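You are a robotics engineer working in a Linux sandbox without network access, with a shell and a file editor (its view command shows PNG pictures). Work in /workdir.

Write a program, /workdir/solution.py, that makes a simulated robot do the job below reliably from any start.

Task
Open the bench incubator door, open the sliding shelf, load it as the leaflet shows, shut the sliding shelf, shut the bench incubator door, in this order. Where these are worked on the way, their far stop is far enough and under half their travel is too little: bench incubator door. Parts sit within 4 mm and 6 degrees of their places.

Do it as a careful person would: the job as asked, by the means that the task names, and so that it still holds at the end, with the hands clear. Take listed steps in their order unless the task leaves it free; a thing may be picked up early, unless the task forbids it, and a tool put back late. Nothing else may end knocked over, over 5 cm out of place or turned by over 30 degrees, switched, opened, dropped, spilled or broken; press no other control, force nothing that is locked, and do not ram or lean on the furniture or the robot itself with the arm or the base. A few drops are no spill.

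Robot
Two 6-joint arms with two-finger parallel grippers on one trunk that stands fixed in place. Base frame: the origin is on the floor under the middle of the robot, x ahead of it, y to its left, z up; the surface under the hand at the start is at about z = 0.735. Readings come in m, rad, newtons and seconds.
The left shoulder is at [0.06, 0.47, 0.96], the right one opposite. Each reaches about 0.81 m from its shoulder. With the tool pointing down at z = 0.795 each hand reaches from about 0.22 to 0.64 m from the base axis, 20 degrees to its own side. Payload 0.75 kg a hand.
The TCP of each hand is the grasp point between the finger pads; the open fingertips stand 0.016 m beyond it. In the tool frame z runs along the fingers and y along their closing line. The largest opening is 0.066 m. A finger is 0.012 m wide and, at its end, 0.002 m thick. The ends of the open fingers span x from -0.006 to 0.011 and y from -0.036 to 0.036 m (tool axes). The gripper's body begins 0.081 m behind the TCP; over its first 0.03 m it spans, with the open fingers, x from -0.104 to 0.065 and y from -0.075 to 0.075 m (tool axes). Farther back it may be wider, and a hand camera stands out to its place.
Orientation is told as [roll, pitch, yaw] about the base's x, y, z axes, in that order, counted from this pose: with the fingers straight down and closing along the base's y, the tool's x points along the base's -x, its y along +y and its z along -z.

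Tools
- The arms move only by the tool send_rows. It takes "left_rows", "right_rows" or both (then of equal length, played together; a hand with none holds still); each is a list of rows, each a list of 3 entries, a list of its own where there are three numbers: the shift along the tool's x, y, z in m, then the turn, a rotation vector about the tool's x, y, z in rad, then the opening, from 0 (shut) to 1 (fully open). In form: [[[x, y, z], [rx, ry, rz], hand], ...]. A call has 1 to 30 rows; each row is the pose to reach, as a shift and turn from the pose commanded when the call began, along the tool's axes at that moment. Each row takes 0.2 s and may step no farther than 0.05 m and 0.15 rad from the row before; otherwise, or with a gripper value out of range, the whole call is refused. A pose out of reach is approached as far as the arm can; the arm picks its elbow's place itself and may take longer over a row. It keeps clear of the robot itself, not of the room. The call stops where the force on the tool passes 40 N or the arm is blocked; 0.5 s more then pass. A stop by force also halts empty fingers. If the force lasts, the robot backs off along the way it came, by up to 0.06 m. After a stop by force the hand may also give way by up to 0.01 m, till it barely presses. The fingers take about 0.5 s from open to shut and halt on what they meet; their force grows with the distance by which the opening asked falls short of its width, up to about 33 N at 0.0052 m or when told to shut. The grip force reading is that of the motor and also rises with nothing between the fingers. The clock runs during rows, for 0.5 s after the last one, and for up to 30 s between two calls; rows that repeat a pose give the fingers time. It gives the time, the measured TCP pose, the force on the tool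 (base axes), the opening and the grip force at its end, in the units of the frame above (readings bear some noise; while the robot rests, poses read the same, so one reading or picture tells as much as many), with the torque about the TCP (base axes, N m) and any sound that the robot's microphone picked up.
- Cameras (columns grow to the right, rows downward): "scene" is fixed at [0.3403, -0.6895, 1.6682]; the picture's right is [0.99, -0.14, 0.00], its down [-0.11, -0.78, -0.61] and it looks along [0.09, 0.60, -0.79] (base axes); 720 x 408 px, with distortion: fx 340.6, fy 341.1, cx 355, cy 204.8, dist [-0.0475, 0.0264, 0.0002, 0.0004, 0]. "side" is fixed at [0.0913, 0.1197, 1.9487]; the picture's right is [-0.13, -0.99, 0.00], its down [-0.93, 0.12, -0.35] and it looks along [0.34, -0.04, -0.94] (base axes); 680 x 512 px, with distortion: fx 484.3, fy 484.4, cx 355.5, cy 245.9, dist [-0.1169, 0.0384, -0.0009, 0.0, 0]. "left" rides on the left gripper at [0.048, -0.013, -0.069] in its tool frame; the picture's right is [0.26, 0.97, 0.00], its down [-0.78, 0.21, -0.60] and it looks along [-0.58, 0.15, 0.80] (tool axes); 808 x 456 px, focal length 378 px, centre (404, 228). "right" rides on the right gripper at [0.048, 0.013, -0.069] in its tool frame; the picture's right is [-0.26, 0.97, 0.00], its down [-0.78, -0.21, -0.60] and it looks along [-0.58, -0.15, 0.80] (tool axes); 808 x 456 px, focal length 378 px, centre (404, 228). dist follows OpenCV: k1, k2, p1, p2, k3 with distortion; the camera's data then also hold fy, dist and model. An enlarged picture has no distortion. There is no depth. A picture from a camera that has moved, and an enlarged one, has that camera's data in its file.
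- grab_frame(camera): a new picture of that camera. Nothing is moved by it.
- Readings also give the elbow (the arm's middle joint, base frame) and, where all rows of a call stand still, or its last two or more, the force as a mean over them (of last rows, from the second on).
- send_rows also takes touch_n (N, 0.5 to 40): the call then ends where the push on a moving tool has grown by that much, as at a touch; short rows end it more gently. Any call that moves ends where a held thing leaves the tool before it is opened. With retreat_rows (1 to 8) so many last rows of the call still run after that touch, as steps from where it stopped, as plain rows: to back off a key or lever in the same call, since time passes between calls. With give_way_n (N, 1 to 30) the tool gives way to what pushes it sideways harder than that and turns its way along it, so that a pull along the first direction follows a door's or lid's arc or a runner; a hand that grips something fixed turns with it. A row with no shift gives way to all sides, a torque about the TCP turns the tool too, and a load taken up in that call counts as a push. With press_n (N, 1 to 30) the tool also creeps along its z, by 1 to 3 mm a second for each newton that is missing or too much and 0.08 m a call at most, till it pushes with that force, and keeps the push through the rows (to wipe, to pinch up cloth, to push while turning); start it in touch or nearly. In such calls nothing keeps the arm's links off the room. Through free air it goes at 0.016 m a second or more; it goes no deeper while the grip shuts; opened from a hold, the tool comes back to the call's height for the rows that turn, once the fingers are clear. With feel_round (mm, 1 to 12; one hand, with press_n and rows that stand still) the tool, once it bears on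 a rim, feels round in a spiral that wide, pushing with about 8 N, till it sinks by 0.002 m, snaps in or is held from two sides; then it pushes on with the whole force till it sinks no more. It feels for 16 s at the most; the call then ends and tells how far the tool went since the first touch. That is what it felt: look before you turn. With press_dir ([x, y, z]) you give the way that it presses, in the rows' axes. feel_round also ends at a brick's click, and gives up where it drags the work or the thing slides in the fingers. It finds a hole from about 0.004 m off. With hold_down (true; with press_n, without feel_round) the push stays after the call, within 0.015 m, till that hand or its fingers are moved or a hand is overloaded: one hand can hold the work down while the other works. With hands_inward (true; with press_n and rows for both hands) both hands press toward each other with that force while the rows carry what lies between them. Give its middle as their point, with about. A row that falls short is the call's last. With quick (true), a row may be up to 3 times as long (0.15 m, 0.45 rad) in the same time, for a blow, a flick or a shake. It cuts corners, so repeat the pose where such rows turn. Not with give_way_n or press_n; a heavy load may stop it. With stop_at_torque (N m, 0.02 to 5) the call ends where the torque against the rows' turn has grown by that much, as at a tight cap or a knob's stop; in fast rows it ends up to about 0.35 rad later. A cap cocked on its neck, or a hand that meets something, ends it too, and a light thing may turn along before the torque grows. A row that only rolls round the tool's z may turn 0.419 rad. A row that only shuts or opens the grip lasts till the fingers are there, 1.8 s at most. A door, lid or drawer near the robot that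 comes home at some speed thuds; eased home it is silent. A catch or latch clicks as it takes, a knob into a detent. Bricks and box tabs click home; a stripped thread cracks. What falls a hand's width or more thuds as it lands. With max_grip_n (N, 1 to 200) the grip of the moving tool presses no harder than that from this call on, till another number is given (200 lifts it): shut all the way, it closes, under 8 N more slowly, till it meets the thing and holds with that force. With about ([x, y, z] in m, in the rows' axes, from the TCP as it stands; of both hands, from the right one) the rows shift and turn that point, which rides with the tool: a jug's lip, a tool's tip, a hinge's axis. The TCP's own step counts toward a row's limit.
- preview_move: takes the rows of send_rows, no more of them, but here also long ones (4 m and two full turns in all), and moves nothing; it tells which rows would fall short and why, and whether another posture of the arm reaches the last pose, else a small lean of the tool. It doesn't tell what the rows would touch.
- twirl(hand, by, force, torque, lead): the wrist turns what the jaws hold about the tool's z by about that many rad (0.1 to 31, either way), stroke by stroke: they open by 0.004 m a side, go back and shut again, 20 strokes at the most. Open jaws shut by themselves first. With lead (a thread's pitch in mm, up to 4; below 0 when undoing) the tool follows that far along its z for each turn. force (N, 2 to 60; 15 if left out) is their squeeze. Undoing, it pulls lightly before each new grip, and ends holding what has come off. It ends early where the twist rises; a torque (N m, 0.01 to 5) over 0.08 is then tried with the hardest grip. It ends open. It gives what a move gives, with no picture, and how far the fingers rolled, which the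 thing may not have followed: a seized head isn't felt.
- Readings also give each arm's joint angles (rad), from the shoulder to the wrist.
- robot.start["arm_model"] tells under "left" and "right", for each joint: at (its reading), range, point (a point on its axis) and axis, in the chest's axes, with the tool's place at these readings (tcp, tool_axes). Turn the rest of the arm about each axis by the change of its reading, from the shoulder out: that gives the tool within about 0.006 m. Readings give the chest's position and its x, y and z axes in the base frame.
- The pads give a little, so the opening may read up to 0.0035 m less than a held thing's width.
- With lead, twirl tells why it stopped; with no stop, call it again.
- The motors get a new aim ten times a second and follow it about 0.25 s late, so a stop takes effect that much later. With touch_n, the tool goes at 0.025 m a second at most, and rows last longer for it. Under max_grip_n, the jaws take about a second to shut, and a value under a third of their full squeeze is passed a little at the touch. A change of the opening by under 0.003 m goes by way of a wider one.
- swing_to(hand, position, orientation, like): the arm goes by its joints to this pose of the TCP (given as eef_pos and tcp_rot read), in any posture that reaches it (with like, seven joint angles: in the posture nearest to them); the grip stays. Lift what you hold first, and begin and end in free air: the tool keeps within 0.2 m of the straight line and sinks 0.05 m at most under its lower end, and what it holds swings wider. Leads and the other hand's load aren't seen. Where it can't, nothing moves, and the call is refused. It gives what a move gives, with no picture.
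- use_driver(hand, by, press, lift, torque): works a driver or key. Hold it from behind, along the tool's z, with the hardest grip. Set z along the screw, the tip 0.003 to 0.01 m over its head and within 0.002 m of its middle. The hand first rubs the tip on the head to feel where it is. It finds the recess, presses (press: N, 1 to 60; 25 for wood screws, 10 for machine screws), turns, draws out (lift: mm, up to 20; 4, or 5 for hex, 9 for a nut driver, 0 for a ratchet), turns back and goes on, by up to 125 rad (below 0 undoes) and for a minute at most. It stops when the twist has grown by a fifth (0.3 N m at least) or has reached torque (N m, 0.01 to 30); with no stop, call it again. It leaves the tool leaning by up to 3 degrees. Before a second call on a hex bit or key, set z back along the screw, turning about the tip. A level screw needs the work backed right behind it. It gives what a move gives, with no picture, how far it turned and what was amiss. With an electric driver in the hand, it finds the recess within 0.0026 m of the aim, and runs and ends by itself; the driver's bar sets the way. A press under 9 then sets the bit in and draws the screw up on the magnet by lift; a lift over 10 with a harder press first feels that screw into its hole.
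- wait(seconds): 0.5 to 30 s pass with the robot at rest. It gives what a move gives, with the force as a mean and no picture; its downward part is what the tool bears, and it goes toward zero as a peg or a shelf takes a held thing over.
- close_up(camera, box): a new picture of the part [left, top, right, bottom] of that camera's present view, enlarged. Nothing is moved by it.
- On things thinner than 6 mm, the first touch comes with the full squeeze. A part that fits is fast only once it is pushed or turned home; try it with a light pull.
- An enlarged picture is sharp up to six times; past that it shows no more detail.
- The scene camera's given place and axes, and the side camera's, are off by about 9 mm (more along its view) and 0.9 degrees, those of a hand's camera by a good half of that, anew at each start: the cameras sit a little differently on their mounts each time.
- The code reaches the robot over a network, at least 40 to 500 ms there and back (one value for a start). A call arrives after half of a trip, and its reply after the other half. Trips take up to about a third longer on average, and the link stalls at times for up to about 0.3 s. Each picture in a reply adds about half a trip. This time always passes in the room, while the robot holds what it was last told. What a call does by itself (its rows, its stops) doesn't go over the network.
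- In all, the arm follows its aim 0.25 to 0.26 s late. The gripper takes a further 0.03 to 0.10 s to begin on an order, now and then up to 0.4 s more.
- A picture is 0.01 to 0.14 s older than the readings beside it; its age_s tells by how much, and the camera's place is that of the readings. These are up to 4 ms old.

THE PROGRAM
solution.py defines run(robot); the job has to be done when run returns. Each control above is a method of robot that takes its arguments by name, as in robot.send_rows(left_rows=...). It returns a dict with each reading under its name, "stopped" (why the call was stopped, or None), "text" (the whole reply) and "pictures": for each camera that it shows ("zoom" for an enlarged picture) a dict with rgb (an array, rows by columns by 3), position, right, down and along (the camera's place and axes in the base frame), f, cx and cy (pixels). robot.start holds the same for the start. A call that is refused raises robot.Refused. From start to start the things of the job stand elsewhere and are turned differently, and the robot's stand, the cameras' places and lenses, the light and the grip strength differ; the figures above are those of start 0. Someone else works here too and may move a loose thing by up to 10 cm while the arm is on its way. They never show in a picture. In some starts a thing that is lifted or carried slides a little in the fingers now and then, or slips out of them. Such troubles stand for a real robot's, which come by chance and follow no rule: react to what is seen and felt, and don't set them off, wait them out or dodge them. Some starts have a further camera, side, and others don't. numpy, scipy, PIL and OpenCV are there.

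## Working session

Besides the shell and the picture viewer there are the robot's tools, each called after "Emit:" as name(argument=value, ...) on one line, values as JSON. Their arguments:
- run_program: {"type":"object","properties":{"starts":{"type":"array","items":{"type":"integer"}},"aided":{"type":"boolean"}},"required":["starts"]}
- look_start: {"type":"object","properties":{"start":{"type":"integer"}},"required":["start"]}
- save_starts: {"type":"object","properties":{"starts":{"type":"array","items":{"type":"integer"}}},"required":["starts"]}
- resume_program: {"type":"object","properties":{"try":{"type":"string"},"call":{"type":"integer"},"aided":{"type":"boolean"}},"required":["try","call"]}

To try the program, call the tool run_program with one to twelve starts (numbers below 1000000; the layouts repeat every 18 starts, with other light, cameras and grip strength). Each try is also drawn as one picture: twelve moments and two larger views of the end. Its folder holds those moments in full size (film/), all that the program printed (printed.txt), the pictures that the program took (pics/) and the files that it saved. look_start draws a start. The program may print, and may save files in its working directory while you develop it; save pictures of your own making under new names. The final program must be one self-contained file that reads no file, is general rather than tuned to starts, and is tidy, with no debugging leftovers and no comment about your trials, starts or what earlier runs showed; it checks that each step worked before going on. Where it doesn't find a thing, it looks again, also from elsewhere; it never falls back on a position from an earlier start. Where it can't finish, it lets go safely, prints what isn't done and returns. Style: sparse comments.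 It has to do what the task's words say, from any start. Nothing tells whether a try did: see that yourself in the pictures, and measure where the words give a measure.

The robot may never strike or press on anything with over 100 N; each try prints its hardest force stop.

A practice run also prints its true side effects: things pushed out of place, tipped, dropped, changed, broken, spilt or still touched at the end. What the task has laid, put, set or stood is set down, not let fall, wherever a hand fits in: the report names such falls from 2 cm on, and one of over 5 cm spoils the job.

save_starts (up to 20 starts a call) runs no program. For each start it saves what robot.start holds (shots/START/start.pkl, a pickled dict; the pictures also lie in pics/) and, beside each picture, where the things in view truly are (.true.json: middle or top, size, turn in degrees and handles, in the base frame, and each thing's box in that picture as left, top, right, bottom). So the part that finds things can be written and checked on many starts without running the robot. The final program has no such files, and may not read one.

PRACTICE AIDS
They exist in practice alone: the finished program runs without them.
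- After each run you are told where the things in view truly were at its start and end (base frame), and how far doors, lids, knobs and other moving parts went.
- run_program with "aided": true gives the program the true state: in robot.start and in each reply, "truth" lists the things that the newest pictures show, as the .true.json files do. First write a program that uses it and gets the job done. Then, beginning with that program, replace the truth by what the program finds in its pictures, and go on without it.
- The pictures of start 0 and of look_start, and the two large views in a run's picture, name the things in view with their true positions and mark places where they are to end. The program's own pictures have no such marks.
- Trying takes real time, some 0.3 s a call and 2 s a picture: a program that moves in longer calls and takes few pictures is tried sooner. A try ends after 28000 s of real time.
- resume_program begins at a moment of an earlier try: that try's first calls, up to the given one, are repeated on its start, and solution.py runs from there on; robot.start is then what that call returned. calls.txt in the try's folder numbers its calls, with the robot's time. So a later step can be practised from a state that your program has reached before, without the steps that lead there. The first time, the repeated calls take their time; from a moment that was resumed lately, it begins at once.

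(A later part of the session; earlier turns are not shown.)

Emit:
run_program(starts=[216,217,218,219,220,221,222,223,224,225,226,227], aided=true)

```text
start 216: the program ran to its end; ended at 1855 s after 875 calls; force stops 0; side effects: none; picture: runs/033_start216/film.png
truly, at the start (base frame, m): bench incubator door middle [0.498, 0.061, 0.871], turned to 0.0 degrees (shut 0.0, open 150.0); sliding shelf middle [0.628, 0.047, 0.824], slid to 0.0 (shut 0.0, open 0.235); orange-capped flask middle [0.324, 0.454, 0.772], turned -87.0 degrees; blue-capped flask middle [0.328, 0.37, 0.772], turned -99.0 degrees; orange-capped flask middle [0.32, 0.289, 0.772], turned -87.0 degrees; blue-capped flask middle [0.456, 0.45, 0.772], turned -93.0 degrees; blue-capped flask middle [0.45, 0.358, 0.772], turned -83.0 degrees; orange-capped flask middle [0.451, 0.285, 0.772], turned -90.0 degrees; dish carrier middle [0.42, 0.028, 0.752], turned -25.0 degrees; small culture dish middle [0.272, -0.085, 0.741], turned 65.0 degrees; small culture dish middle [0.379, -0.364, 0.741], turned 80.0 degrees; small culture dish middle [0.301, 0.07, 0.741], turned 87.0 degrees; small culture dish middle [0.276, -0.324, 0.741], turned 25.0 degrees; wick pan middle [0.494, -0.254, 0.747], turned -172.0 degrees; temperature logger middle [0.423, -0.456, 0.745], turned -116.0 degrees
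truly, at the end (base frame, m): bench incubator door middle [0.498, 0.061, 0.871], turned to -0.0 degrees (shut 0.0, open 150.0); sliding shelf middle [0.628, 0.047, 0.824], slid to -0.0 (shut 0.0, open 0.235); orange-capped flask middle [0.597, 0.038, 0.888], turned -90.0 degrees; blue-capped flask middle [0.597, -0.048, 0.862], turned -92.0 degrees; orange-capped flask middle [0.596, 0.038, 0.836], turned -91.0 degrees; blue-capped flask middle [0.596, -0.049, 0.836], turned -90.0 degrees; blue-capped flask middle [0.597, -0.048, 0.888], turned -90.0 degrees; orange-capped flask middle [0.597, 0.037, 0.862], turned -90.0 degrees; dish carrier middle [0.611, 0.14, 0.84], turned -90.0 degrees; small culture dish middle [0.651, 0.118, 0.835], turned 99.0 degrees; small culture dish middle [0.57, 0.162, 0.835], turned -131.0 degrees; small culture dish middle [0.652, 0.161, 0.835], turned 131.0 degrees; small culture dish middle [0.569, 0.119, 0.835], turned 151.0 degrees; wick pan middle [0.692, -0.001, 0.835], turned -90.0 degrees; temperature logger middle [0.703, 0.139, 0.833], turned -90.0 degrees; light switch rocker middle [0.45, 0.695, 1.193], turned to 7.0 degrees (shut -7.0, open 7.0)
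truly, parts that move: bench incubator door turns from 0 (shut) to 150 (open) degrees: 0 at the start, 0 to 79.7 on the way, -0 at the end; sliding shelf slides from 0 (shut) to 235 (open) mm: 0 at the start, 0 to 197.7 on the way, -0 at the end; light switch rocker turns from -7 (shut) to 7 (open) degrees: 7 at the start, 7 to 7 on the way, 7 at the end

start 217: the program ran to its end; ended at 2085 s after 911 calls; force stops 0; side effects: none; picture: runs/033_start217/film.png
truly, at the start (base frame, m): bench incubator door middle [0.498, 0.061, 0.871], turned to 0.0 degrees (shut 0.0, open 150.0); sliding shelf middle [0.628, 0.047, 0.824], slid to 0.0 (shut 0.0, open 0.235); deck of the sliding shelf top [0.632, 0.05, 0.823], turned -90.0 degrees; orange-capped flask middle [0.324, 0.454, 0.772], turned -87.0 degrees; blue-capped flask middle [0.302, 0.383, 0.772], turned -91.0 degrees; orange-capped flask middle [0.34, 0.283, 0.772], turned 172.0 degrees; blue-capped flask middle [0.452, 0.455, 0.772], turned -92.0 degrees; blue-capped flask middle [0.437, 0.375, 0.772], turned -95.0 degrees; orange-capped flask middle [0.446, 0.291, 0.772], turned -83.0 degrees; dish carrier middle [0.278, -0.304, 0.752], turned -25.0 degrees; small culture dish middle [0.486, -0.347, 0.741], turned -1.0 degrees; small culture dish middle [0.36, -0.529, 0.741], turned 38.0 degrees; small culture dish middle [0.3, -0.443, 0.741], turned 26.0 degrees; small culture dish middle [0.423, -0.22, 0.741], turned 45.0 degrees; wick pan middle [0.346, -0.022, 0.747], turned -5.0 degrees; temperature logger middle [0.552, -0.279, 0.745], turned -143.0 degrees
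truly, at the end (base frame, m): bench incubator door middle [0.498, 0.061, 0.871], turned to 0.0 degrees (shut 0.0, open 150.0); sliding shelf middle [0.628, 0.047, 0.824], slid to -0.0 (shut 0.0, open 0.235); deck of the sliding shelf top [0.632, 0.05, 0.823], turned -90.0 degrees; orange-capped flask middle [0.596, 0.037, 0.888], turned -90.0 degrees; blue-capped flask middle [0.596, -0.049, 0.888], turned -90.0 degrees; orange-capped flask middle [0.596, 0.038, 0.836], turned -90.0 degrees; blue-capped flask middle [0.596, -0.048, 0.862], turned -90.0 degrees; blue-capped flask middle [0.597, -0.048, 0.836], turned -89.0 degrees; orange-capped flask middle [0.596, 0.038, 0.862], turned -90.0 degrees; dish carrier middle [0.609, 0.139, 0.84], turned 90.0 degrees; small culture dish middle [0.567, 0.16, 0.835], turned 15.0 degrees; small culture dish middle [0.65, 0.117, 0.835], turned 145.0 degrees; wick pan middle [0.692, -0.001, 0.835], turned 90.0 degrees; temperature logger middle [0.701, 0.14, 0.833], turned 90.0 degrees; light switch rocker middle [0.45, 0.695, 1.193], turned to 7.0 degrees (shut -7.0, open 7.0)
truly, parts that move: bench incubator door turns from 0 (shut) to 150 (open) degrees: 0 at the start, 0 to 79.7 on the way, 0 at the end; sliding shelf slides from 0 (shut) to 235 (open) mm: 0 at the start, 0 to 197 on the way, -0 at the end; light switch rocker turns from -7 (shut) to 7 (open) degrees: 7 at the start, 7 to 7 on the way, 7 at the end

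start 218: the program ran to its end; ended at 2227 s after 976 calls; force stops 0; side effects: none; picture: runs/033_start218/film.png
truly, at the start (base frame, m): bench incubator door middle [0.498, 0.011, 0.871], turned to 0.0 degrees (shut 0.0, open 150.0); sliding shelf middle [0.628, -0.003, 0.824], slid to 0.0 (shut 0.0, open 0.235); orange-capped flask middle [0.327, 0.399, 0.772], turned -82.0 degrees; blue-capped flask middle [0.339, 0.316, 0.772], turned -88.0 degrees; orange-capped flask middle [0.324, 0.235, 0.772], turned -88.0 degrees; blue-capped flask middle [0.452, 0.393, 0.772], turned -93.0 degrees; blue-capped flask middle [0.452, 0.319, 0.772], turned -86.0 degrees; orange-capped flask middle [0.443, 0.248, 0.772], turned -88.0 degrees; dish carrier middle [0.288, -0.091, 0.752], turned -100.0 degrees; small culture dish middle [0.402, -0.231, 0.741], turned 145.0 degrees; small culture dish middle [0.334, -0.505, 0.741], turned 159.0 degrees; small culture dish middle [0.28, -0.198, 0.741], turned 67.0 degrees; small culture dish middle [0.456, -0.346, 0.741], turned 34.0 degrees; wick pan middle [0.371, 0.046, 0.747], turned 82.0 degrees; temperature logger middle [0.56, -0.271, 0.745], turned 107.0 degrees
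truly, at the end (base frame, m): bench incubator door middle [0.498, 0.011, 0.871], turned to 0.0 degrees (shut 0.0, open 150.0); sliding shelf middle [0.628, -0.003, 0.824], slid to -0.0 (shut 0.0, open 0.235); orange-capped flask middle [0.597, -0.013, 0.888], turned -90.0 degrees; blue-capped flask middle [0.596, -0.099, 0.862], turned -90.0 degrees; orange-capped flask middle [0.597, -0.012, 0.836], turned -90.0 degrees; blue-capped flask middle [0.597, -0.098, 0.836], turned -89.0 degrees; blue-capped flask middle [0.597, -0.098, 0.888], turned -90.0 degrees; orange-capped flask middle [0.597, -0.013, 0.862], turned -90.0 degrees; dish carrier middle [0.61, 0.088, 0.84], turned -90.0 degrees; small culture dish middle [0.652, 0.066, 0.835], turned 68.0 degrees; small culture dish middle [0.57, 0.066, 0.835], turned 8.0 degrees; small culture dish middle [0.652, 0.11, 0.835], turned 103.0 degrees; small culture dish middle [0.569, 0.11, 0.835], turned 94.0 degrees; wick pan middle [0.691, -0.052, 0.835], turned 90.0 degrees; temperature logger middle [0.702, 0.089, 0.833], turned -91.0 degrees
truly, parts that move: bench incubator door turns from 0 (shut) to 150 (open) degrees: 0 at the start, 0 to 79.7 on the way, 0 at the end; sliding shelf slides from 0 (shut) to 235 (open) mm: 0 at the start, 0 to 196.4 on the way, -0 at the end

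start 219: the program ran to its end; ended at 2115 s after 1014 calls; force stops 0; side effects: none; picture: runs/033_start219/film.png
truly, at the start (base frame, m): bench incubator door middle [0.498, 0.061, 0.871], turned to 0.0 degrees (shut 0.0, open 150.0); sliding shelf middle [0.628, 0.047, 0.824], slid to 0.0 (shut 0.0, open 0.235); orange-capped flask middle [0.324, 0.454, 0.772], turned -87.0 degrees; blue-capped flask middle [0.323, 0.359, 0.772], turned -96.0 degrees; orange-capped flask middle [0.324, 0.285, 0.772], turned -88.0 degrees; blue-capped flask middle [0.448, 0.468, 0.772], turned 140.0 degrees; blue-capped flask middle [0.446, 0.372, 0.772], turned -91.0 degrees; orange-capped flask middle [0.445, 0.294, 0.772], turned -84.0 degrees; dish carrier middle [0.442, 0.109, 0.752], turned 173.0 degrees; small culture dish middle [0.376, -0.254, 0.741], turned -3.0 degrees; small culture dish middle [0.505, -0.369, 0.741], turned -63.0 degrees; small culture dish middle [0.343, -0.335, 0.741], turned 66.0 degrees; small culture dish middle [0.445, -0.194, 0.741], turned 176.0 degrees; wick pan middle [0.339, -0.166, 0.747], turned -27.0 degrees; temperature logger middle [0.449, -0.288, 0.745], turned 170.0 degrees
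truly, at the end (base frame, m): bench incubator door middle [0.498, 0.061, 0.871], turned to -0.0 degrees (shut 0.0, open 150.0); sliding shelf middle [0.628, 0.047, 0.824], slid to 0.0 (shut 0.0, open 0.235); orange-capped flask middle [0.597, 0.038, 0.888], turned -90.0 degrees; blue-capped flask middle [0.597, -0.049, 0.862], turned -90.0 degrees; orange-capped flask middle [0.596, 0.039, 0.862], turned -90.0 degrees; blue-capped flask middle [0.596, -0.048, 0.888], turned -90.0 degrees; blue-capped flask middle [0.597, -0.049, 0.836], turned -90.0 degrees; orange-capped flask middle [0.596, 0.039, 0.836], turned -90.0 degrees; dish carrier middle [0.61, 0.14, 0.84], turned 90.0 degrees; small culture dish middle [0.652, 0.119, 0.835], turned 57.0 degrees; small culture dish middle [0.569, 0.117, 0.835], turned -3.0 degrees; small culture dish middle [0.569, 0.161, 0.835], turned 5.0 degrees; small culture dish middle [0.652, 0.161, 0.835], turned -93.0 degrees; wick pan middle [0.692, -0.001, 0.835], turned 90.0 degrees; light switch rocker middle [0.45, 0.695, 1.193], turned to 7.0 degrees (shut -7.0, open 7.0)
truly, parts that move: bench incubator door turns from 0 (shut) to 150 (open) degrees: 0 at the start, 0 to 79.7 on the way, -0 at the end; sliding shelf slides from 0 (shut) to 235 (open) mm: 0 at the start, 0 to 197.1 on the way, 0 at the end; light switch rocker turns from -7 (shut) to 7 (open) degrees: 7 at the start, 7 to 7 on the way, 7 at the end

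start 220: the program ran to its end; ended at 1891 s after 899 calls; force stops 0; side effects: none; picture: runs/033_start220/film.png
truly, at the start (base frame, m): bench incubator door middle [0.498, 0.061, 0.871], turned to 0.0 degrees (shut 0.0, open 150.0); sliding shelf middle [0.628, 0.047, 0.824], slid to 0.0 (shut 0.0, open 0.235); orange-capped flask middle [0.328, 0.451, 0.772], turned -90.0 degrees; blue-capped flask middle [0.324, 0.371, 0.772], turned -94.0 degrees; orange-capped flask middle [0.324, 0.285, 0.772], turned -88.0 degrees; blue-capped flask middle [0.452, 0.455, 0.772], turned -92.0 degrees; blue-capped flask middle [0.45, 0.372, 0.772], turned 99.0 degrees; orange-capped flask middle [0.449, 0.295, 0.772], turned -93.0 degrees; dish carrier middle [0.505, -0.228, 0.752], turned 42.0 degrees; small culture dish middle [0.352, -0.025, 0.741], turned -68.0 degrees; small culture dish middle [0.411, -0.348, 0.741], turned -27.0 degrees; small culture dish middle [0.288, -0.282, 0.741], turned -40.0 degrees; small culture dish middle [0.486, -0.395, 0.741], turned 15.0 degrees; wick pan middle [0.383, 0.086, 0.747], turned -58.0 degrees; temperature logger middle [0.329, -0.396, 0.745], turned -68.0 degrees
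truly, at the end (base frame, m): bench incubator door middle [0.498, 0.061, 0.871], turned to 0.0 degrees (shut 0.0, open 150.0); sliding shelf middle [0.628, 0.047, 0.824], slid to -0.0 (shut 0.0, open 0.235); orange-capped flask middle [0.596, 0.039, 0.888], turned -90.0 degrees; blue-capped flask middle [0.596, -0.049, 0.862], turned -90.0 degrees; orange-capped flask middle [0.597, 0.038, 0.836], turned -90.0 degrees; blue-capped flask middle [0.596, -0.047, 0.836], turned -90.0 degrees; blue-capped flask middle [0.597, -0.048, 0.888], turned -91.0 degrees; orange-capped flask middle [0.597, 0.038, 0.862], turned -90.0 degrees; dish carrier middle [0.609, 0.14, 0.84], turned 90.0 degrees; small culture dish middle [0.65, 0.162, 0.835], turned 96.0 degrees; small culture dish middle [0.65, 0.118, 0.835], turned 19.0 degrees; small culture dish middle [0.568, 0.119, 0.835], turned -30.0 degrees; wick pan middle [0.691, -0.001, 0.835], turned -90.0 degrees; temperature logger middle [0.702, 0.139, 0.833], turned 90.0 degrees; light switch rocker middle [0.45, 0.695, 1.193], turned to 7.0 degrees (shut -7.0, open 7.0)
truly, parts that move: bench incubator door turns from 0 (shut) to 150 (open) degrees: 0 at the start, 0 to 79.6 on the way, 0 at the end; sliding shelf slides from 0 (shut) to 235 (open) mm: 0 at the start, 0 to 195.7 on the way, -0 at the end; light switch rocker turns from -7 (shut) to 7 (open) degrees: 7 at the start, 7 to 7 on the way, 7 at the end

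start 221: the program ran to its end; ended at 1962 s after 866 calls; force stops 0; side effects: none; picture: runs/033_start221/film.png
truly, at the start (base frame, m): bench incubator door middle [0.498, 0.011, 0.871], turned to 0.0 degrees (shut 0.0, open 150.0); sliding shelf middle [0.628, -0.003, 0.824], slid to 0.0 (shut 0.0, open 0.235); orange-capped flask middle [0.337, 0.39, 0.772], turned -90.0 degrees; blue-capped flask middle [0.334, 0.309, 0.772], turned -94.0 degrees; orange-capped flask middle [0.324, 0.235, 0.772], turned -88.0 degrees; blue-capped flask middle [0.452, 0.405, 0.772], turned -92.0 degrees; blue-capped flask middle [0.448, 0.307, 0.772], turned -92.0 degrees; orange-capped flask middle [0.451, 0.235, 0.772], turned -90.0 degrees; dish carrier middle [0.437, -0.016, 0.752], turned 164.0 degrees; small culture dish middle [0.385, -0.309, 0.741], turned -38.0 degrees; small culture dish middle [0.467, -0.201, 0.741], turned -27.0 degrees; small culture dish middle [0.313, -0.168, 0.741], turned -2.0 degrees; small culture dish middle [0.548, -0.421, 0.741], turned 103.0 degrees; wick pan middle [0.366, -0.442, 0.747], turned 119.0 degrees; temperature logger middle [0.265, -0.552, 0.745], turned -120.0 degrees
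truly, at the end (base frame, m): bench incubator door middle [0.498, 0.011, 0.871], turned to 0.0 degrees (shut 0.0, open 150.0); sliding shelf middle [0.628, -0.003, 0.824], slid to -0.0 (shut 0.0, open 0.235); orange-capped flask middle [0.596, -0.013, 0.888], turned -90.0 degrees; blue-capped flask middle [0.596, -0.098, 0.888], turned -90.0 degrees; orange-capped flask middle [0.597, -0.013, 0.862], turned -90.0 degrees; blue-capped flask middle [0.597, -0.099, 0.836], turned -90.0 degrees; blue-capped flask middle [0.596, -0.098, 0.862], turned -90.0 degrees; orange-capped flask middle [0.597, -0.013, 0.836], turned -90.0 degrees; dish carrier middle [0.609, 0.09, 0.84], turned 90.0 degrees; small culture dish middle [0.649, 0.112, 0.835], turned 52.0 degrees; small culture dish middle [0.65, 0.068, 0.835], turned -101.0 degrees; small culture dish middle [0.567, 0.112, 0.835], turned 148.0 degrees; small culture dish middle [0.567, 0.068, 0.835], turned 179.0 degrees; wick pan middle [0.691, -0.051, 0.835], turned 90.0 degrees; temperature logger middle [0.701, 0.09, 0.833], turned -90.0 degrees; light switch rocker middle [0.45, 0.645, 1.193], turned to 7.0 degrees (shut -7.0, open 7.0)
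truly, parts that move: bench incubator door turns from 0 (shut) to 150 (open) degrees: 0 at the start, 0 to 79.7 on the way, 0 at the end; sliding shelf slides from 0 (shut) to 235 (open) mm: 0 at the start, 0 to 197.3 on the way, -0 at the end; light switch rocker turns from -7 (shut) to 7 (open) degrees: 7 at the start, 7 to 7 on the way, 7 at the end

start 222: the program ran to its end; ended at 2254 s after 1008 calls; force stops 0; side effects: none; picture: runs/033_start222/film.png
truly, at the start (base frame, m): bench incubator door middle [0.498, 0.061, 0.871], turned to 0.0 degrees (shut 0.0, open 150.0); sliding shelf middle [0.628, 0.047, 0.824], slid to 0.0 (shut 0.0, open 0.235); orange-capped flask middle [0.327, 0.449, 0.772], turned -93.0 degrees; blue-capped flask middle [0.323, 0.371, 0.772], turned -94.0 degrees; orange-capped flask middle [0.304, 0.294, 0.772], turned -102.0 degrees; blue-capped flask middle [0.446, 0.452, 0.772], turned -93.0 degrees; blue-capped flask middle [0.451, 0.369, 0.772], turned -86.0 degrees; orange-capped flask middle [0.48, 0.296, 0.772], turned -95.0 degrees; dish carrier middle [0.463, 0.065, 0.752], turned -71.0 degrees; small culture dish middle [0.368, -0.074, 0.741], turned -3.0 degrees; small culture dish middle [0.541, -0.282, 0.741], turned 65.0 degrees; small culture dish middle [0.594, -0.17, 0.741], turned -50.0 degrees; small culture dish middle [0.298, -0.4, 0.741], turned -136.0 degrees; wick pan middle [0.459, -0.166, 0.747], turned -171.0 degrees; temperature logger middle [0.363, -0.307, 0.745], turned -48.0 degrees
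truly, at the end (base frame, m): bench incubator door middle [0.498, 0.061, 0.871], turned to 0.0 degrees (shut 0.0, open 150.0); sliding shelf middle [0.628, 0.047, 0.824], slid to -0.0 (shut 0.0, open 0.235); orange-capped flask middle [0.596, 0.038, 0.888], turned -90.0 degrees; blue-capped flask middle [0.598, -0.049, 0.862], turned -90.0 degrees; orange-capped flask middle [0.597, 0.038, 0.836], turned -90.0 degrees; blue-capped flask middle [0.597, -0.047, 0.836], turned -91.0 degrees; blue-capped flask middle [0.597, -0.049, 0.888], turned -90.0 degrees; orange-capped flask middle [0.597, 0.039, 0.862], turned -90.0 degrees; dish carrier middle [0.61, 0.139, 0.84], turned -90.0 degrees; small culture dish middle [0.651, 0.161, 0.835], turned 99.0 degrees; small culture dish middle [0.569, 0.117, 0.835], turned -157.0 degrees; small culture dish middle [0.569, 0.16, 0.835], turned 139.0 degrees; small culture dish middle [0.651, 0.117, 0.835], turned 142.0 degrees; wick pan middle [0.692, -0.001, 0.835], turned 90.0 degrees; temperature logger middle [0.702, 0.14, 0.833], turned 90.0 degrees; light switch rocker middle [0.45, 0.695, 1.193], turned to 7.0 degrees (shut -7.0, open 7.0)
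truly, parts that move: bench incubator door turns from 0 (shut) to 150 (open) degrees: 0 at the start, 0 to 79.6 on the way, 0 at the end; sliding shelf slides from 0 (shut) to 235 (open) mm: 0 at the start, 0 to 196.2 on the way, -0 at the end; light switch rocker turns from -7 (shut) to 7 (open) degrees: 7 at the start, 7 to 7 on the way, 7 at the end

start 223: the program ran to its end; ended at 1918 s after 903 calls; force stops 0; side effects: none; picture: runs/033_start223/film.png
truly, at the start (base frame, m): bench incubator door middle [0.498, 0.061, 0.871], turned to 0.0 degrees (shut 0.0, open 150.0); sliding shelf middle [0.628, 0.047, 0.824], slid to 0.0 (shut 0.0, open 0.235); orange-capped flask middle [0.349, 0.449, 0.772], turned -90.0 degrees; blue-capped flask middle [0.324, 0.364, 0.772], turned -88.0 degrees; orange-capped flask middle [0.331, 0.29, 0.772], turned -86.0 degrees; blue-capped flask middle [0.461, 0.465, 0.772], turned 173.0 degrees; blue-capped flask middle [0.455, 0.355, 0.772], turned -89.0 degrees; orange-capped flask middle [0.451, 0.285, 0.772], turned -90.0 degrees; dish carrier middle [0.284, -0.169, 0.752], turned -160.0 degrees; small culture dish middle [0.433, -0.466, 0.741], turned 166.0 degrees; small culture dish middle [0.26, -0.382, 0.741], turned 90.0 degrees; small culture dish middle [0.368, -0.356, 0.741], turned -48.0 degrees; small culture dish middle [0.48, -0.142, 0.741], turned 168.0 degrees; wick pan middle [0.453, -0.247, 0.747], turned 170.0 degrees; temperature logger middle [0.41, -0.103, 0.745], turned 150.0 degrees
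truly, at the end (base frame, m): bench incubator door middle [0.498, 0.061, 0.871], turned to -0.0 degrees (shut 0.0, open 150.0); sliding shelf middle [0.628, 0.047, 0.824], slid to -0.0 (shut 0.0, open 0.235); orange-capped flask middle [0.596, 0.038, 0.888], turned -90.0 degrees; blue-capped flask middle [0.597, -0.049, 0.862], turned -90.0 degrees; orange-capped flask middle [0.597, 0.038, 0.836], turned -90.0 degrees; blue-capped flask middle [0.596, -0.048, 0.888], turned -90.0 degrees; blue-capped flask middle [0.597, -0.049, 0.836], turned -90.0 degrees; orange-capped flask middle [0.597, 0.038, 0.862], turned -90.0 degrees; dish carrier middle [0.61, 0.14, 0.84], turned 90.0 degrees; small culture dish middle [0.568, 0.162, 0.835], turned 107.0 degrees; small culture dish middle [0.651, 0.162, 0.835], turned -30.0 degrees; small culture dish middle [0.568, 0.118, 0.835], turned -79.0 degrees; small culture dish middle [0.65, 0.119, 0.835], turned 78.0 degrees; wick pan middle [0.692, -0.001, 0.835], turned -90.0 degrees; temperature logger middle [0.703, 0.139, 0.833], turned 90.0 degrees; light switch rocker middle [0.45, 0.695, 1.193], turned to 7.0 degrees (shut -7.0, open 7.0)
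truly, parts that move: bench incubator door turns from 0 (shut) to 150 (open) degrees: 0 at the start, 0 to 79.7 on the way, -0 at the end; sliding shelf slides from 0 (shut) to 235 (open) mm: 0 at the start, 0 to 196.9 on the way, -0 at the end; light switch rocker turns from -7 (shut) to 7 (open) degrees: 7 at the start, 7 to 7 on the way, 7 at the end

start 224: the program ran to its end; ended at 1809 s after 849 calls; force stops 0; side effects: none; picture: runs/033_start224/film.png
truly, at the start (base frame, m): bench incubator door middle [0.498, 0.011, 0.871], turned to 0.0 degrees (shut 0.0, open 150.0); sliding shelf middle [0.628, -0.003, 0.824], slid to 0.0 (shut 0.0, open 0.235); orange-capped flask middle [0.323, 0.405, 0.772], turned -87.0 degrees; blue-capped flask middle [0.325, 0.307, 0.772], turned -92.0 degrees; orange-capped flask middle [0.323, 0.235, 0.772], turned -88.0 degrees; blue-capped flask middle [0.437, 0.395, 0.772], turned -92.0 degrees; blue-capped flask middle [0.44, 0.315, 0.772], turned -79.0 degrees; orange-capped flask middle [0.446, 0.225, 0.772], turned -94.0 degrees; dish carrier middle [0.289, -0.263, 0.752], turned -77.0 degrees; small culture dish middle [0.384, 0.036, 0.741], turned -61.0 degrees; small culture dish middle [0.277, -0.493, 0.741], turned -117.0 degrees; small culture dish middle [0.315, -0.049, 0.741], turned 170.0 degrees; small culture dish middle [0.314, -0.125, 0.741], turned 1.0 degrees; wick pan middle [0.481, -0.319, 0.747], turned -162.0 degrees; temperature logger middle [0.47, -0.22, 0.745], turned 161.0 degrees
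truly, at the end (base frame, m): bench incubator door middle [0.498, 0.011, 0.871], turned to -0.0 degrees (shut 0.0, open 150.0); sliding shelf middle [0.628, -0.003, 0.824], slid to 0.0 (shut 0.0, open 0.235); orange-capped flask middle [0.596, -0.011, 0.888], turned -90.0 degrees; blue-capped flask middle [0.596, -0.098, 0.862], turned -91.0 degrees; orange-capped flask middle [0.596, -0.012, 0.836], turned -90.0 degrees; blue-capped flask middle [0.596, -0.097, 0.836], turned -91.0 degrees; blue-capped flask middle [0.596, -0.099, 0.888], turned -90.0 degrees; orange-capped flask middle [0.597, -0.013, 0.862], turned -90.0 degrees; dish carrier middle [0.61, 0.09, 0.84], turned 90.0 degrees; small culture dish middle [0.568, 0.069, 0.835], turned 58.0 degrees; small culture dish middle [0.568, 0.112, 0.835], turned 19.0 degrees; small culture dish middle [0.651, 0.112, 0.835], turned -161.0 degrees; small culture dish middle [0.65, 0.069, 0.835], turned 11.0 degrees; wick pan middle [0.692, -0.051, 0.835], turned 90.0 degrees; temperature logger middle [0.701, 0.09, 0.833], turned -90.0 degrees; light switch rocker middle [0.45, 0.645, 1.193], turned to 7.0 degrees (shut -7.0, open 7.0)
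truly, parts that move: bench incubator door turns from 0 (shut) to 150 (open) degrees: 0 at the start, 0 to 79.5 on the way, -0 at the end; sliding shelf slides from 0 (shut) to 235 (open) mm: 0 at the start, 0 to 193.6 on the way, 0 at the end; light switch rocker turns from -7 (shut) to 7 (open) degrees: 7 at the start, 7 to 7 on the way, 7 at the end

start 225: the program ran to its end; ended at 1941 s after 896 calls; force stops 0; side effects: none; picture: runs/033_start225/film.png
truly, at the start (base frame, m): bench incubator door middle [0.498, 0.061, 0.871], turned to 0.0 degrees (shut 0.0, open 150.0); sliding shelf middle [0.628, 0.047, 0.824], slid to 0.0 (shut 0.0, open 0.235); orange-capped flask middle [0.323, 0.455, 0.772], turned -87.0 degrees; blue-capped flask middle [0.336, 0.383, 0.772], turned -95.0 degrees; orange-capped flask middle [0.337, 0.291, 0.772], turned -93.0 degrees; blue-capped flask middle [0.451, 0.456, 0.772], turned -92.0 degrees; blue-capped flask middle [0.455, 0.352, 0.772], turned -91.0 degrees; orange-capped flask middle [0.451, 0.285, 0.772], turned -90.0 degrees; dish carrier middle [0.387, 0.08, 0.752], turned -91.0 degrees; small culture dish middle [0.242, -0.075, 0.741], turned -37.0 degrees; small culture dish middle [0.513, -0.341, 0.741], turned 112.0 degrees; small culture dish middle [0.384, -0.193, 0.741], turned -79.0 degrees; small culture dish middle [0.287, -0.238, 0.741], turned 175.0 degrees; wick pan middle [0.528, -0.193, 0.747], turned 28.0 degrees; temperature logger middle [0.25, -0.373, 0.745], turned 97.0 degrees
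truly, at the end (base frame, m): bench incubator door middle [0.498, 0.061, 0.871], turned to -0.0 degrees (shut 0.0, open 150.0); sliding shelf middle [0.628, 0.047, 0.824], slid to -0.0 (shut 0.0, open 0.235); orange-capped flask middle [0.596, 0.038, 0.888], turned -90.0 degrees; blue-capped flask middle [0.597, -0.048, 0.862], turned -91.0 degrees; orange-capped flask middle [0.596, 0.038, 0.836], turned -90.0 degrees; blue-capped flask middle [0.596, -0.048, 0.836], turned -89.0 degrees; blue-capped flask middle [0.596, -0.049, 0.888], turned -90.0 degrees; orange-capped flask middle [0.597, 0.037, 0.862], turned -90.0 degrees; dish carrier middle [0.609, 0.14, 0.84], turned 90.0 degrees; small culture dish middle [0.65, 0.162, 0.835], turned 82.0 degrees; small culture dish middle [0.65, 0.118, 0.835], turned -110.0 degrees; small culture dish middle [0.568, 0.118, 0.835], turned 9.0 degrees; wick pan middle [0.692, -0.001, 0.835], turned -90.0 degrees; temperature logger middle [0.701, 0.14, 0.833], turned 90.0 degrees
truly, parts that move: bench incubator door turns from 0 (shut) to 150 (open) degrees: 0 at the start, 0 to 79.9 on the way, -0 at the end; sliding shelf slides from 0 (shut) to 235 (open) mm: 0 at the start, 0 to 199.7 on the way, -0 at the end

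start 226: the program ran to its end; ended at 2312 s after 1102 calls; force stops 0; side effects: none; picture: runs/033_start226/film.png
truly, at the start (base frame, m): bench incubator door middle [0.498, 0.061, 0.871], turned to 0.0 degrees (shut 0.0, open 150.0); sliding shelf middle [0.628, 0.047, 0.824], slid to 0.0 (shut 0.0, open 0.235); orange-capped flask middle [0.324, 0.454, 0.772], turned -87.0 degrees; blue-capped flask middle [0.332, 0.371, 0.772], turned -75.0 degrees; orange-capped flask middle [0.324, 0.285, 0.772], turned -88.0 degrees; blue-capped flask middle [0.449, 0.442, 0.772], turned -91.0 degrees; blue-capped flask middle [0.455, 0.353, 0.772], turned -89.0 degrees; orange-capped flask middle [0.451, 0.285, 0.772], turned -90.0 degrees; dish carrier middle [0.337, 0.088, 0.752], turned -172.0 degrees; small culture dish middle [0.293, -0.036, 0.741], turned -20.0 degrees; small culture dish middle [0.605, -0.411, 0.741], turned 14.0 degrees; small culture dish middle [0.393, -0.037, 0.741], turned -65.0 degrees; small culture dish middle [0.378, -0.304, 0.741], turned -33.0 degrees; wick pan middle [0.387, -0.205, 0.747], turned 19.0 degrees; temperature logger middle [0.523, -0.172, 0.745], turned 84.0 degrees; leaflet middle [0.64, 0.458, 0.868], turned -86.0 degrees
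truly, at the end (base frame, m): bench incubator door middle [0.498, 0.061, 0.871], turned to -0.0 degrees (shut 0.0, open 150.0); sliding shelf middle [0.628, 0.047, 0.824], slid to -0.0 (shut 0.0, open 0.235); orange-capped flask middle [0.596, 0.039, 0.888], turned -90.0 degrees; blue-capped flask middle [0.596, -0.049, 0.862], turned -90.0 degrees; orange-capped flask middle [0.596, 0.039, 0.836], turned -90.0 degrees; blue-capped flask middle [0.596, -0.047, 0.836], turned -90.0 degrees; blue-capped flask middle [0.596, -0.047, 0.888], turned -90.0 degrees; orange-capped flask middle [0.596, 0.039, 0.862], turned -90.0 degrees; dish carrier middle [0.609, 0.14, 0.84], turned 90.0 degrees; small culture dish middle [0.567, 0.162, 0.835], turned 104.0 degrees; small culture dish middle [0.649, 0.118, 0.835], turned -97.0 degrees; small culture dish middle [0.568, 0.119, 0.835], turned -35.0 degrees; temperature logger middle [0.702, 0.139, 0.833], turned -90.0 degrees; light switch rocker middle [0.45, 0.695, 1.193], turned to 7.0 degrees (shut -7.0, open 7.0); leaflet middle [0.64, 0.458, 0.868], turned -86.0 degrees
truly, parts that move: bench incubator door turns from 0 (shut) to 150 (open) degrees: 0 at the start, 0 to 79.7 on the way, -0 at the end; sliding shelf slides from 0 (shut) to 235 (open) mm: 0 at the start, 0 to 196.7 on the way, -0 at the end; light switch rocker turns from -7 (shut) to 7 (open) degrees: 7 at the start, 7 to 7 on the way, 7 at the end

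start 227: the program ran to its end; ended at 1901 s after 929 calls; force stops 0; side effects: none; picture: runs/033_start227/film.png
truly, at the start (base frame, m): bench incubator door middle [0.498, 0.061, 0.871], turned to 0.0 degrees (shut 0.0, open 150.0); sliding shelf middle [0.628, 0.047, 0.824], slid to 0.0 (shut 0.0, open 0.235); orange-capped flask middle [0.324, 0.454, 0.772], turned -87.0 degrees; blue-capped flask middle [0.314, 0.362, 0.772], turned -97.0 degrees; orange-capped flask middle [0.324, 0.285, 0.772], turned -88.0 degrees; blue-capped flask middle [0.452, 0.455, 0.772], turned -92.0 degrees; blue-capped flask middle [0.462, 0.376, 0.772], turned 67.0 degrees; orange-capped flask middle [0.451, 0.285, 0.772], turned -90.0 degrees; dish carrier middle [0.287, -0.181, 0.752], turned 135.0 degrees; small culture dish middle [0.533, -0.273, 0.741], turned -4.0 degrees; small culture dish middle [0.278, 0.062, 0.741], turned -166.0 degrees; small culture dish middle [0.372, -0.403, 0.741], turned 108.0 degrees; small culture dish middle [0.438, -0.323, 0.741], turned -14.0 degrees; wick pan middle [0.461, -0.153, 0.747], turned 100.0 degrees; temperature logger middle [0.477, -0.47, 0.745], turned 108.0 degrees
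truly, at the end (base frame, m): bench incubator door middle [0.498, 0.061, 0.871], turned to -0.0 degrees (shut 0.0, open 150.0); sliding shelf middle [0.628, 0.047, 0.824], slid to -0.0 (shut 0.0, open 0.235); orange-capped flask middle [0.596, 0.039, 0.888], turned -90.0 degrees; blue-capped flask middle [0.597, -0.049, 0.888], turned -91.0 degrees; orange-capped flask middle [0.597, 0.038, 0.862], turned -90.0 degrees; blue-capped flask middle [0.597, -0.048, 0.836], turned -90.0 degrees; blue-capped flask middle [0.597, -0.048, 0.862], turned -89.0 degrees; orange-capped flask middle [0.597, 0.037, 0.836], turned -90.0 degrees; dish carrier middle [0.609, 0.139, 0.84], turned 90.0 degrees; small culture dish middle [0.568, 0.118, 0.835], turned -64.0 degrees; small culture dish middle [0.65, 0.16, 0.835], turned 133.0 degrees; small culture dish middle [0.568, 0.161, 0.835], turned 64.0 degrees; small culture dish middle [0.65, 0.117, 0.835], turned -134.0 degrees; wick pan middle [0.693, -0.002, 0.835], turned 90.0 degrees; temperature logger middle [0.703, 0.139, 0.833], turned -90.0 degrees; light switch rocker middle [0.45, 0.695, 1.193], turned to 7.0 degrees (shut -7.0, open 7.0)
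truly, parts that move: bench incubator door turns from 0 (shut) to 150 (open) degrees: 0 at the start, 0 to 79.7 on the way, -0 at the end; sliding shelf slides from 0 (shut) to 235 (open) mm: 0 at the start, 0 to 196.2 on the way, -0 at the end; light switch rocker turns from -7 (shut) to 7 (open) degrees: 7 at the start, 7 to 7 on the way, 7 at the end
```

```bash
cd /workdir; for r in runs/033_start*; do s=$(basename $r); echo "== $s"; ./lg $s | grep 'RETRY\|UNCOVER\|Error' | cut -c1-150; done
```

```text
== 033_start216
[289] !!!! RETRY the logger has moved
== 033_start217
[229] !!!! RETRY the hand has no room to set the pan down as it is held
[233] !!!! RETRY the left arm was stopped: stopped in row 4 (left hand): the held thing left the tool; the commanded pose is now the measured one
== 033_start218
[741] !!!! RETRY the blue flask slipped out
[742] !!!! RETRY the left arm was stopped: stopped in row 1 (left hand): the held thing left the tool; the commanded pose is now the measured one
[924] !!!! RETRY the shelf is not shut
== 033_start219
[204] !!!! RETRY the pan has moved
[232] UNCOVER pan [0.0, 8.478932566671666, 0.0]
== 033_start220
== 033_start221
== 033_start222
[228] !!!! RETRY the pan has moved
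[249] UNCOVER pan [0.0, 0.0, 0.0]
== 033_start223
== 033_start224
== 033_start225
[85] !!!! RETRY the carrier has moved
== 033_start226
[114] !!!! RETRY the dish is not where it was
[508] !!!! RETRY the dish does not go into its place
[1018] !!!! RETRY the shelf is not shut
[1043] !!!! RETRY the shelf is not shut
== 033_start227
```

```bash
cd /workdir && ls && wc -l src/*
```

```text
ed.py
exp
final.sh
lg
mk.sh
mont.py
pics
runs
shots
solution.py
src
start0
tr.py
v
   319 src/a_arm.py
    85 src/b_solid.py
   217 src/c_vision.py
   125 src/d_calib.py
   189 src/e_scene.py
    91 src/f_find.py
   397 src/g_plan.py
   236 src/h_hand.py
   416 src/i_job.py
    79 src/z_dev.py
  2154 total
```

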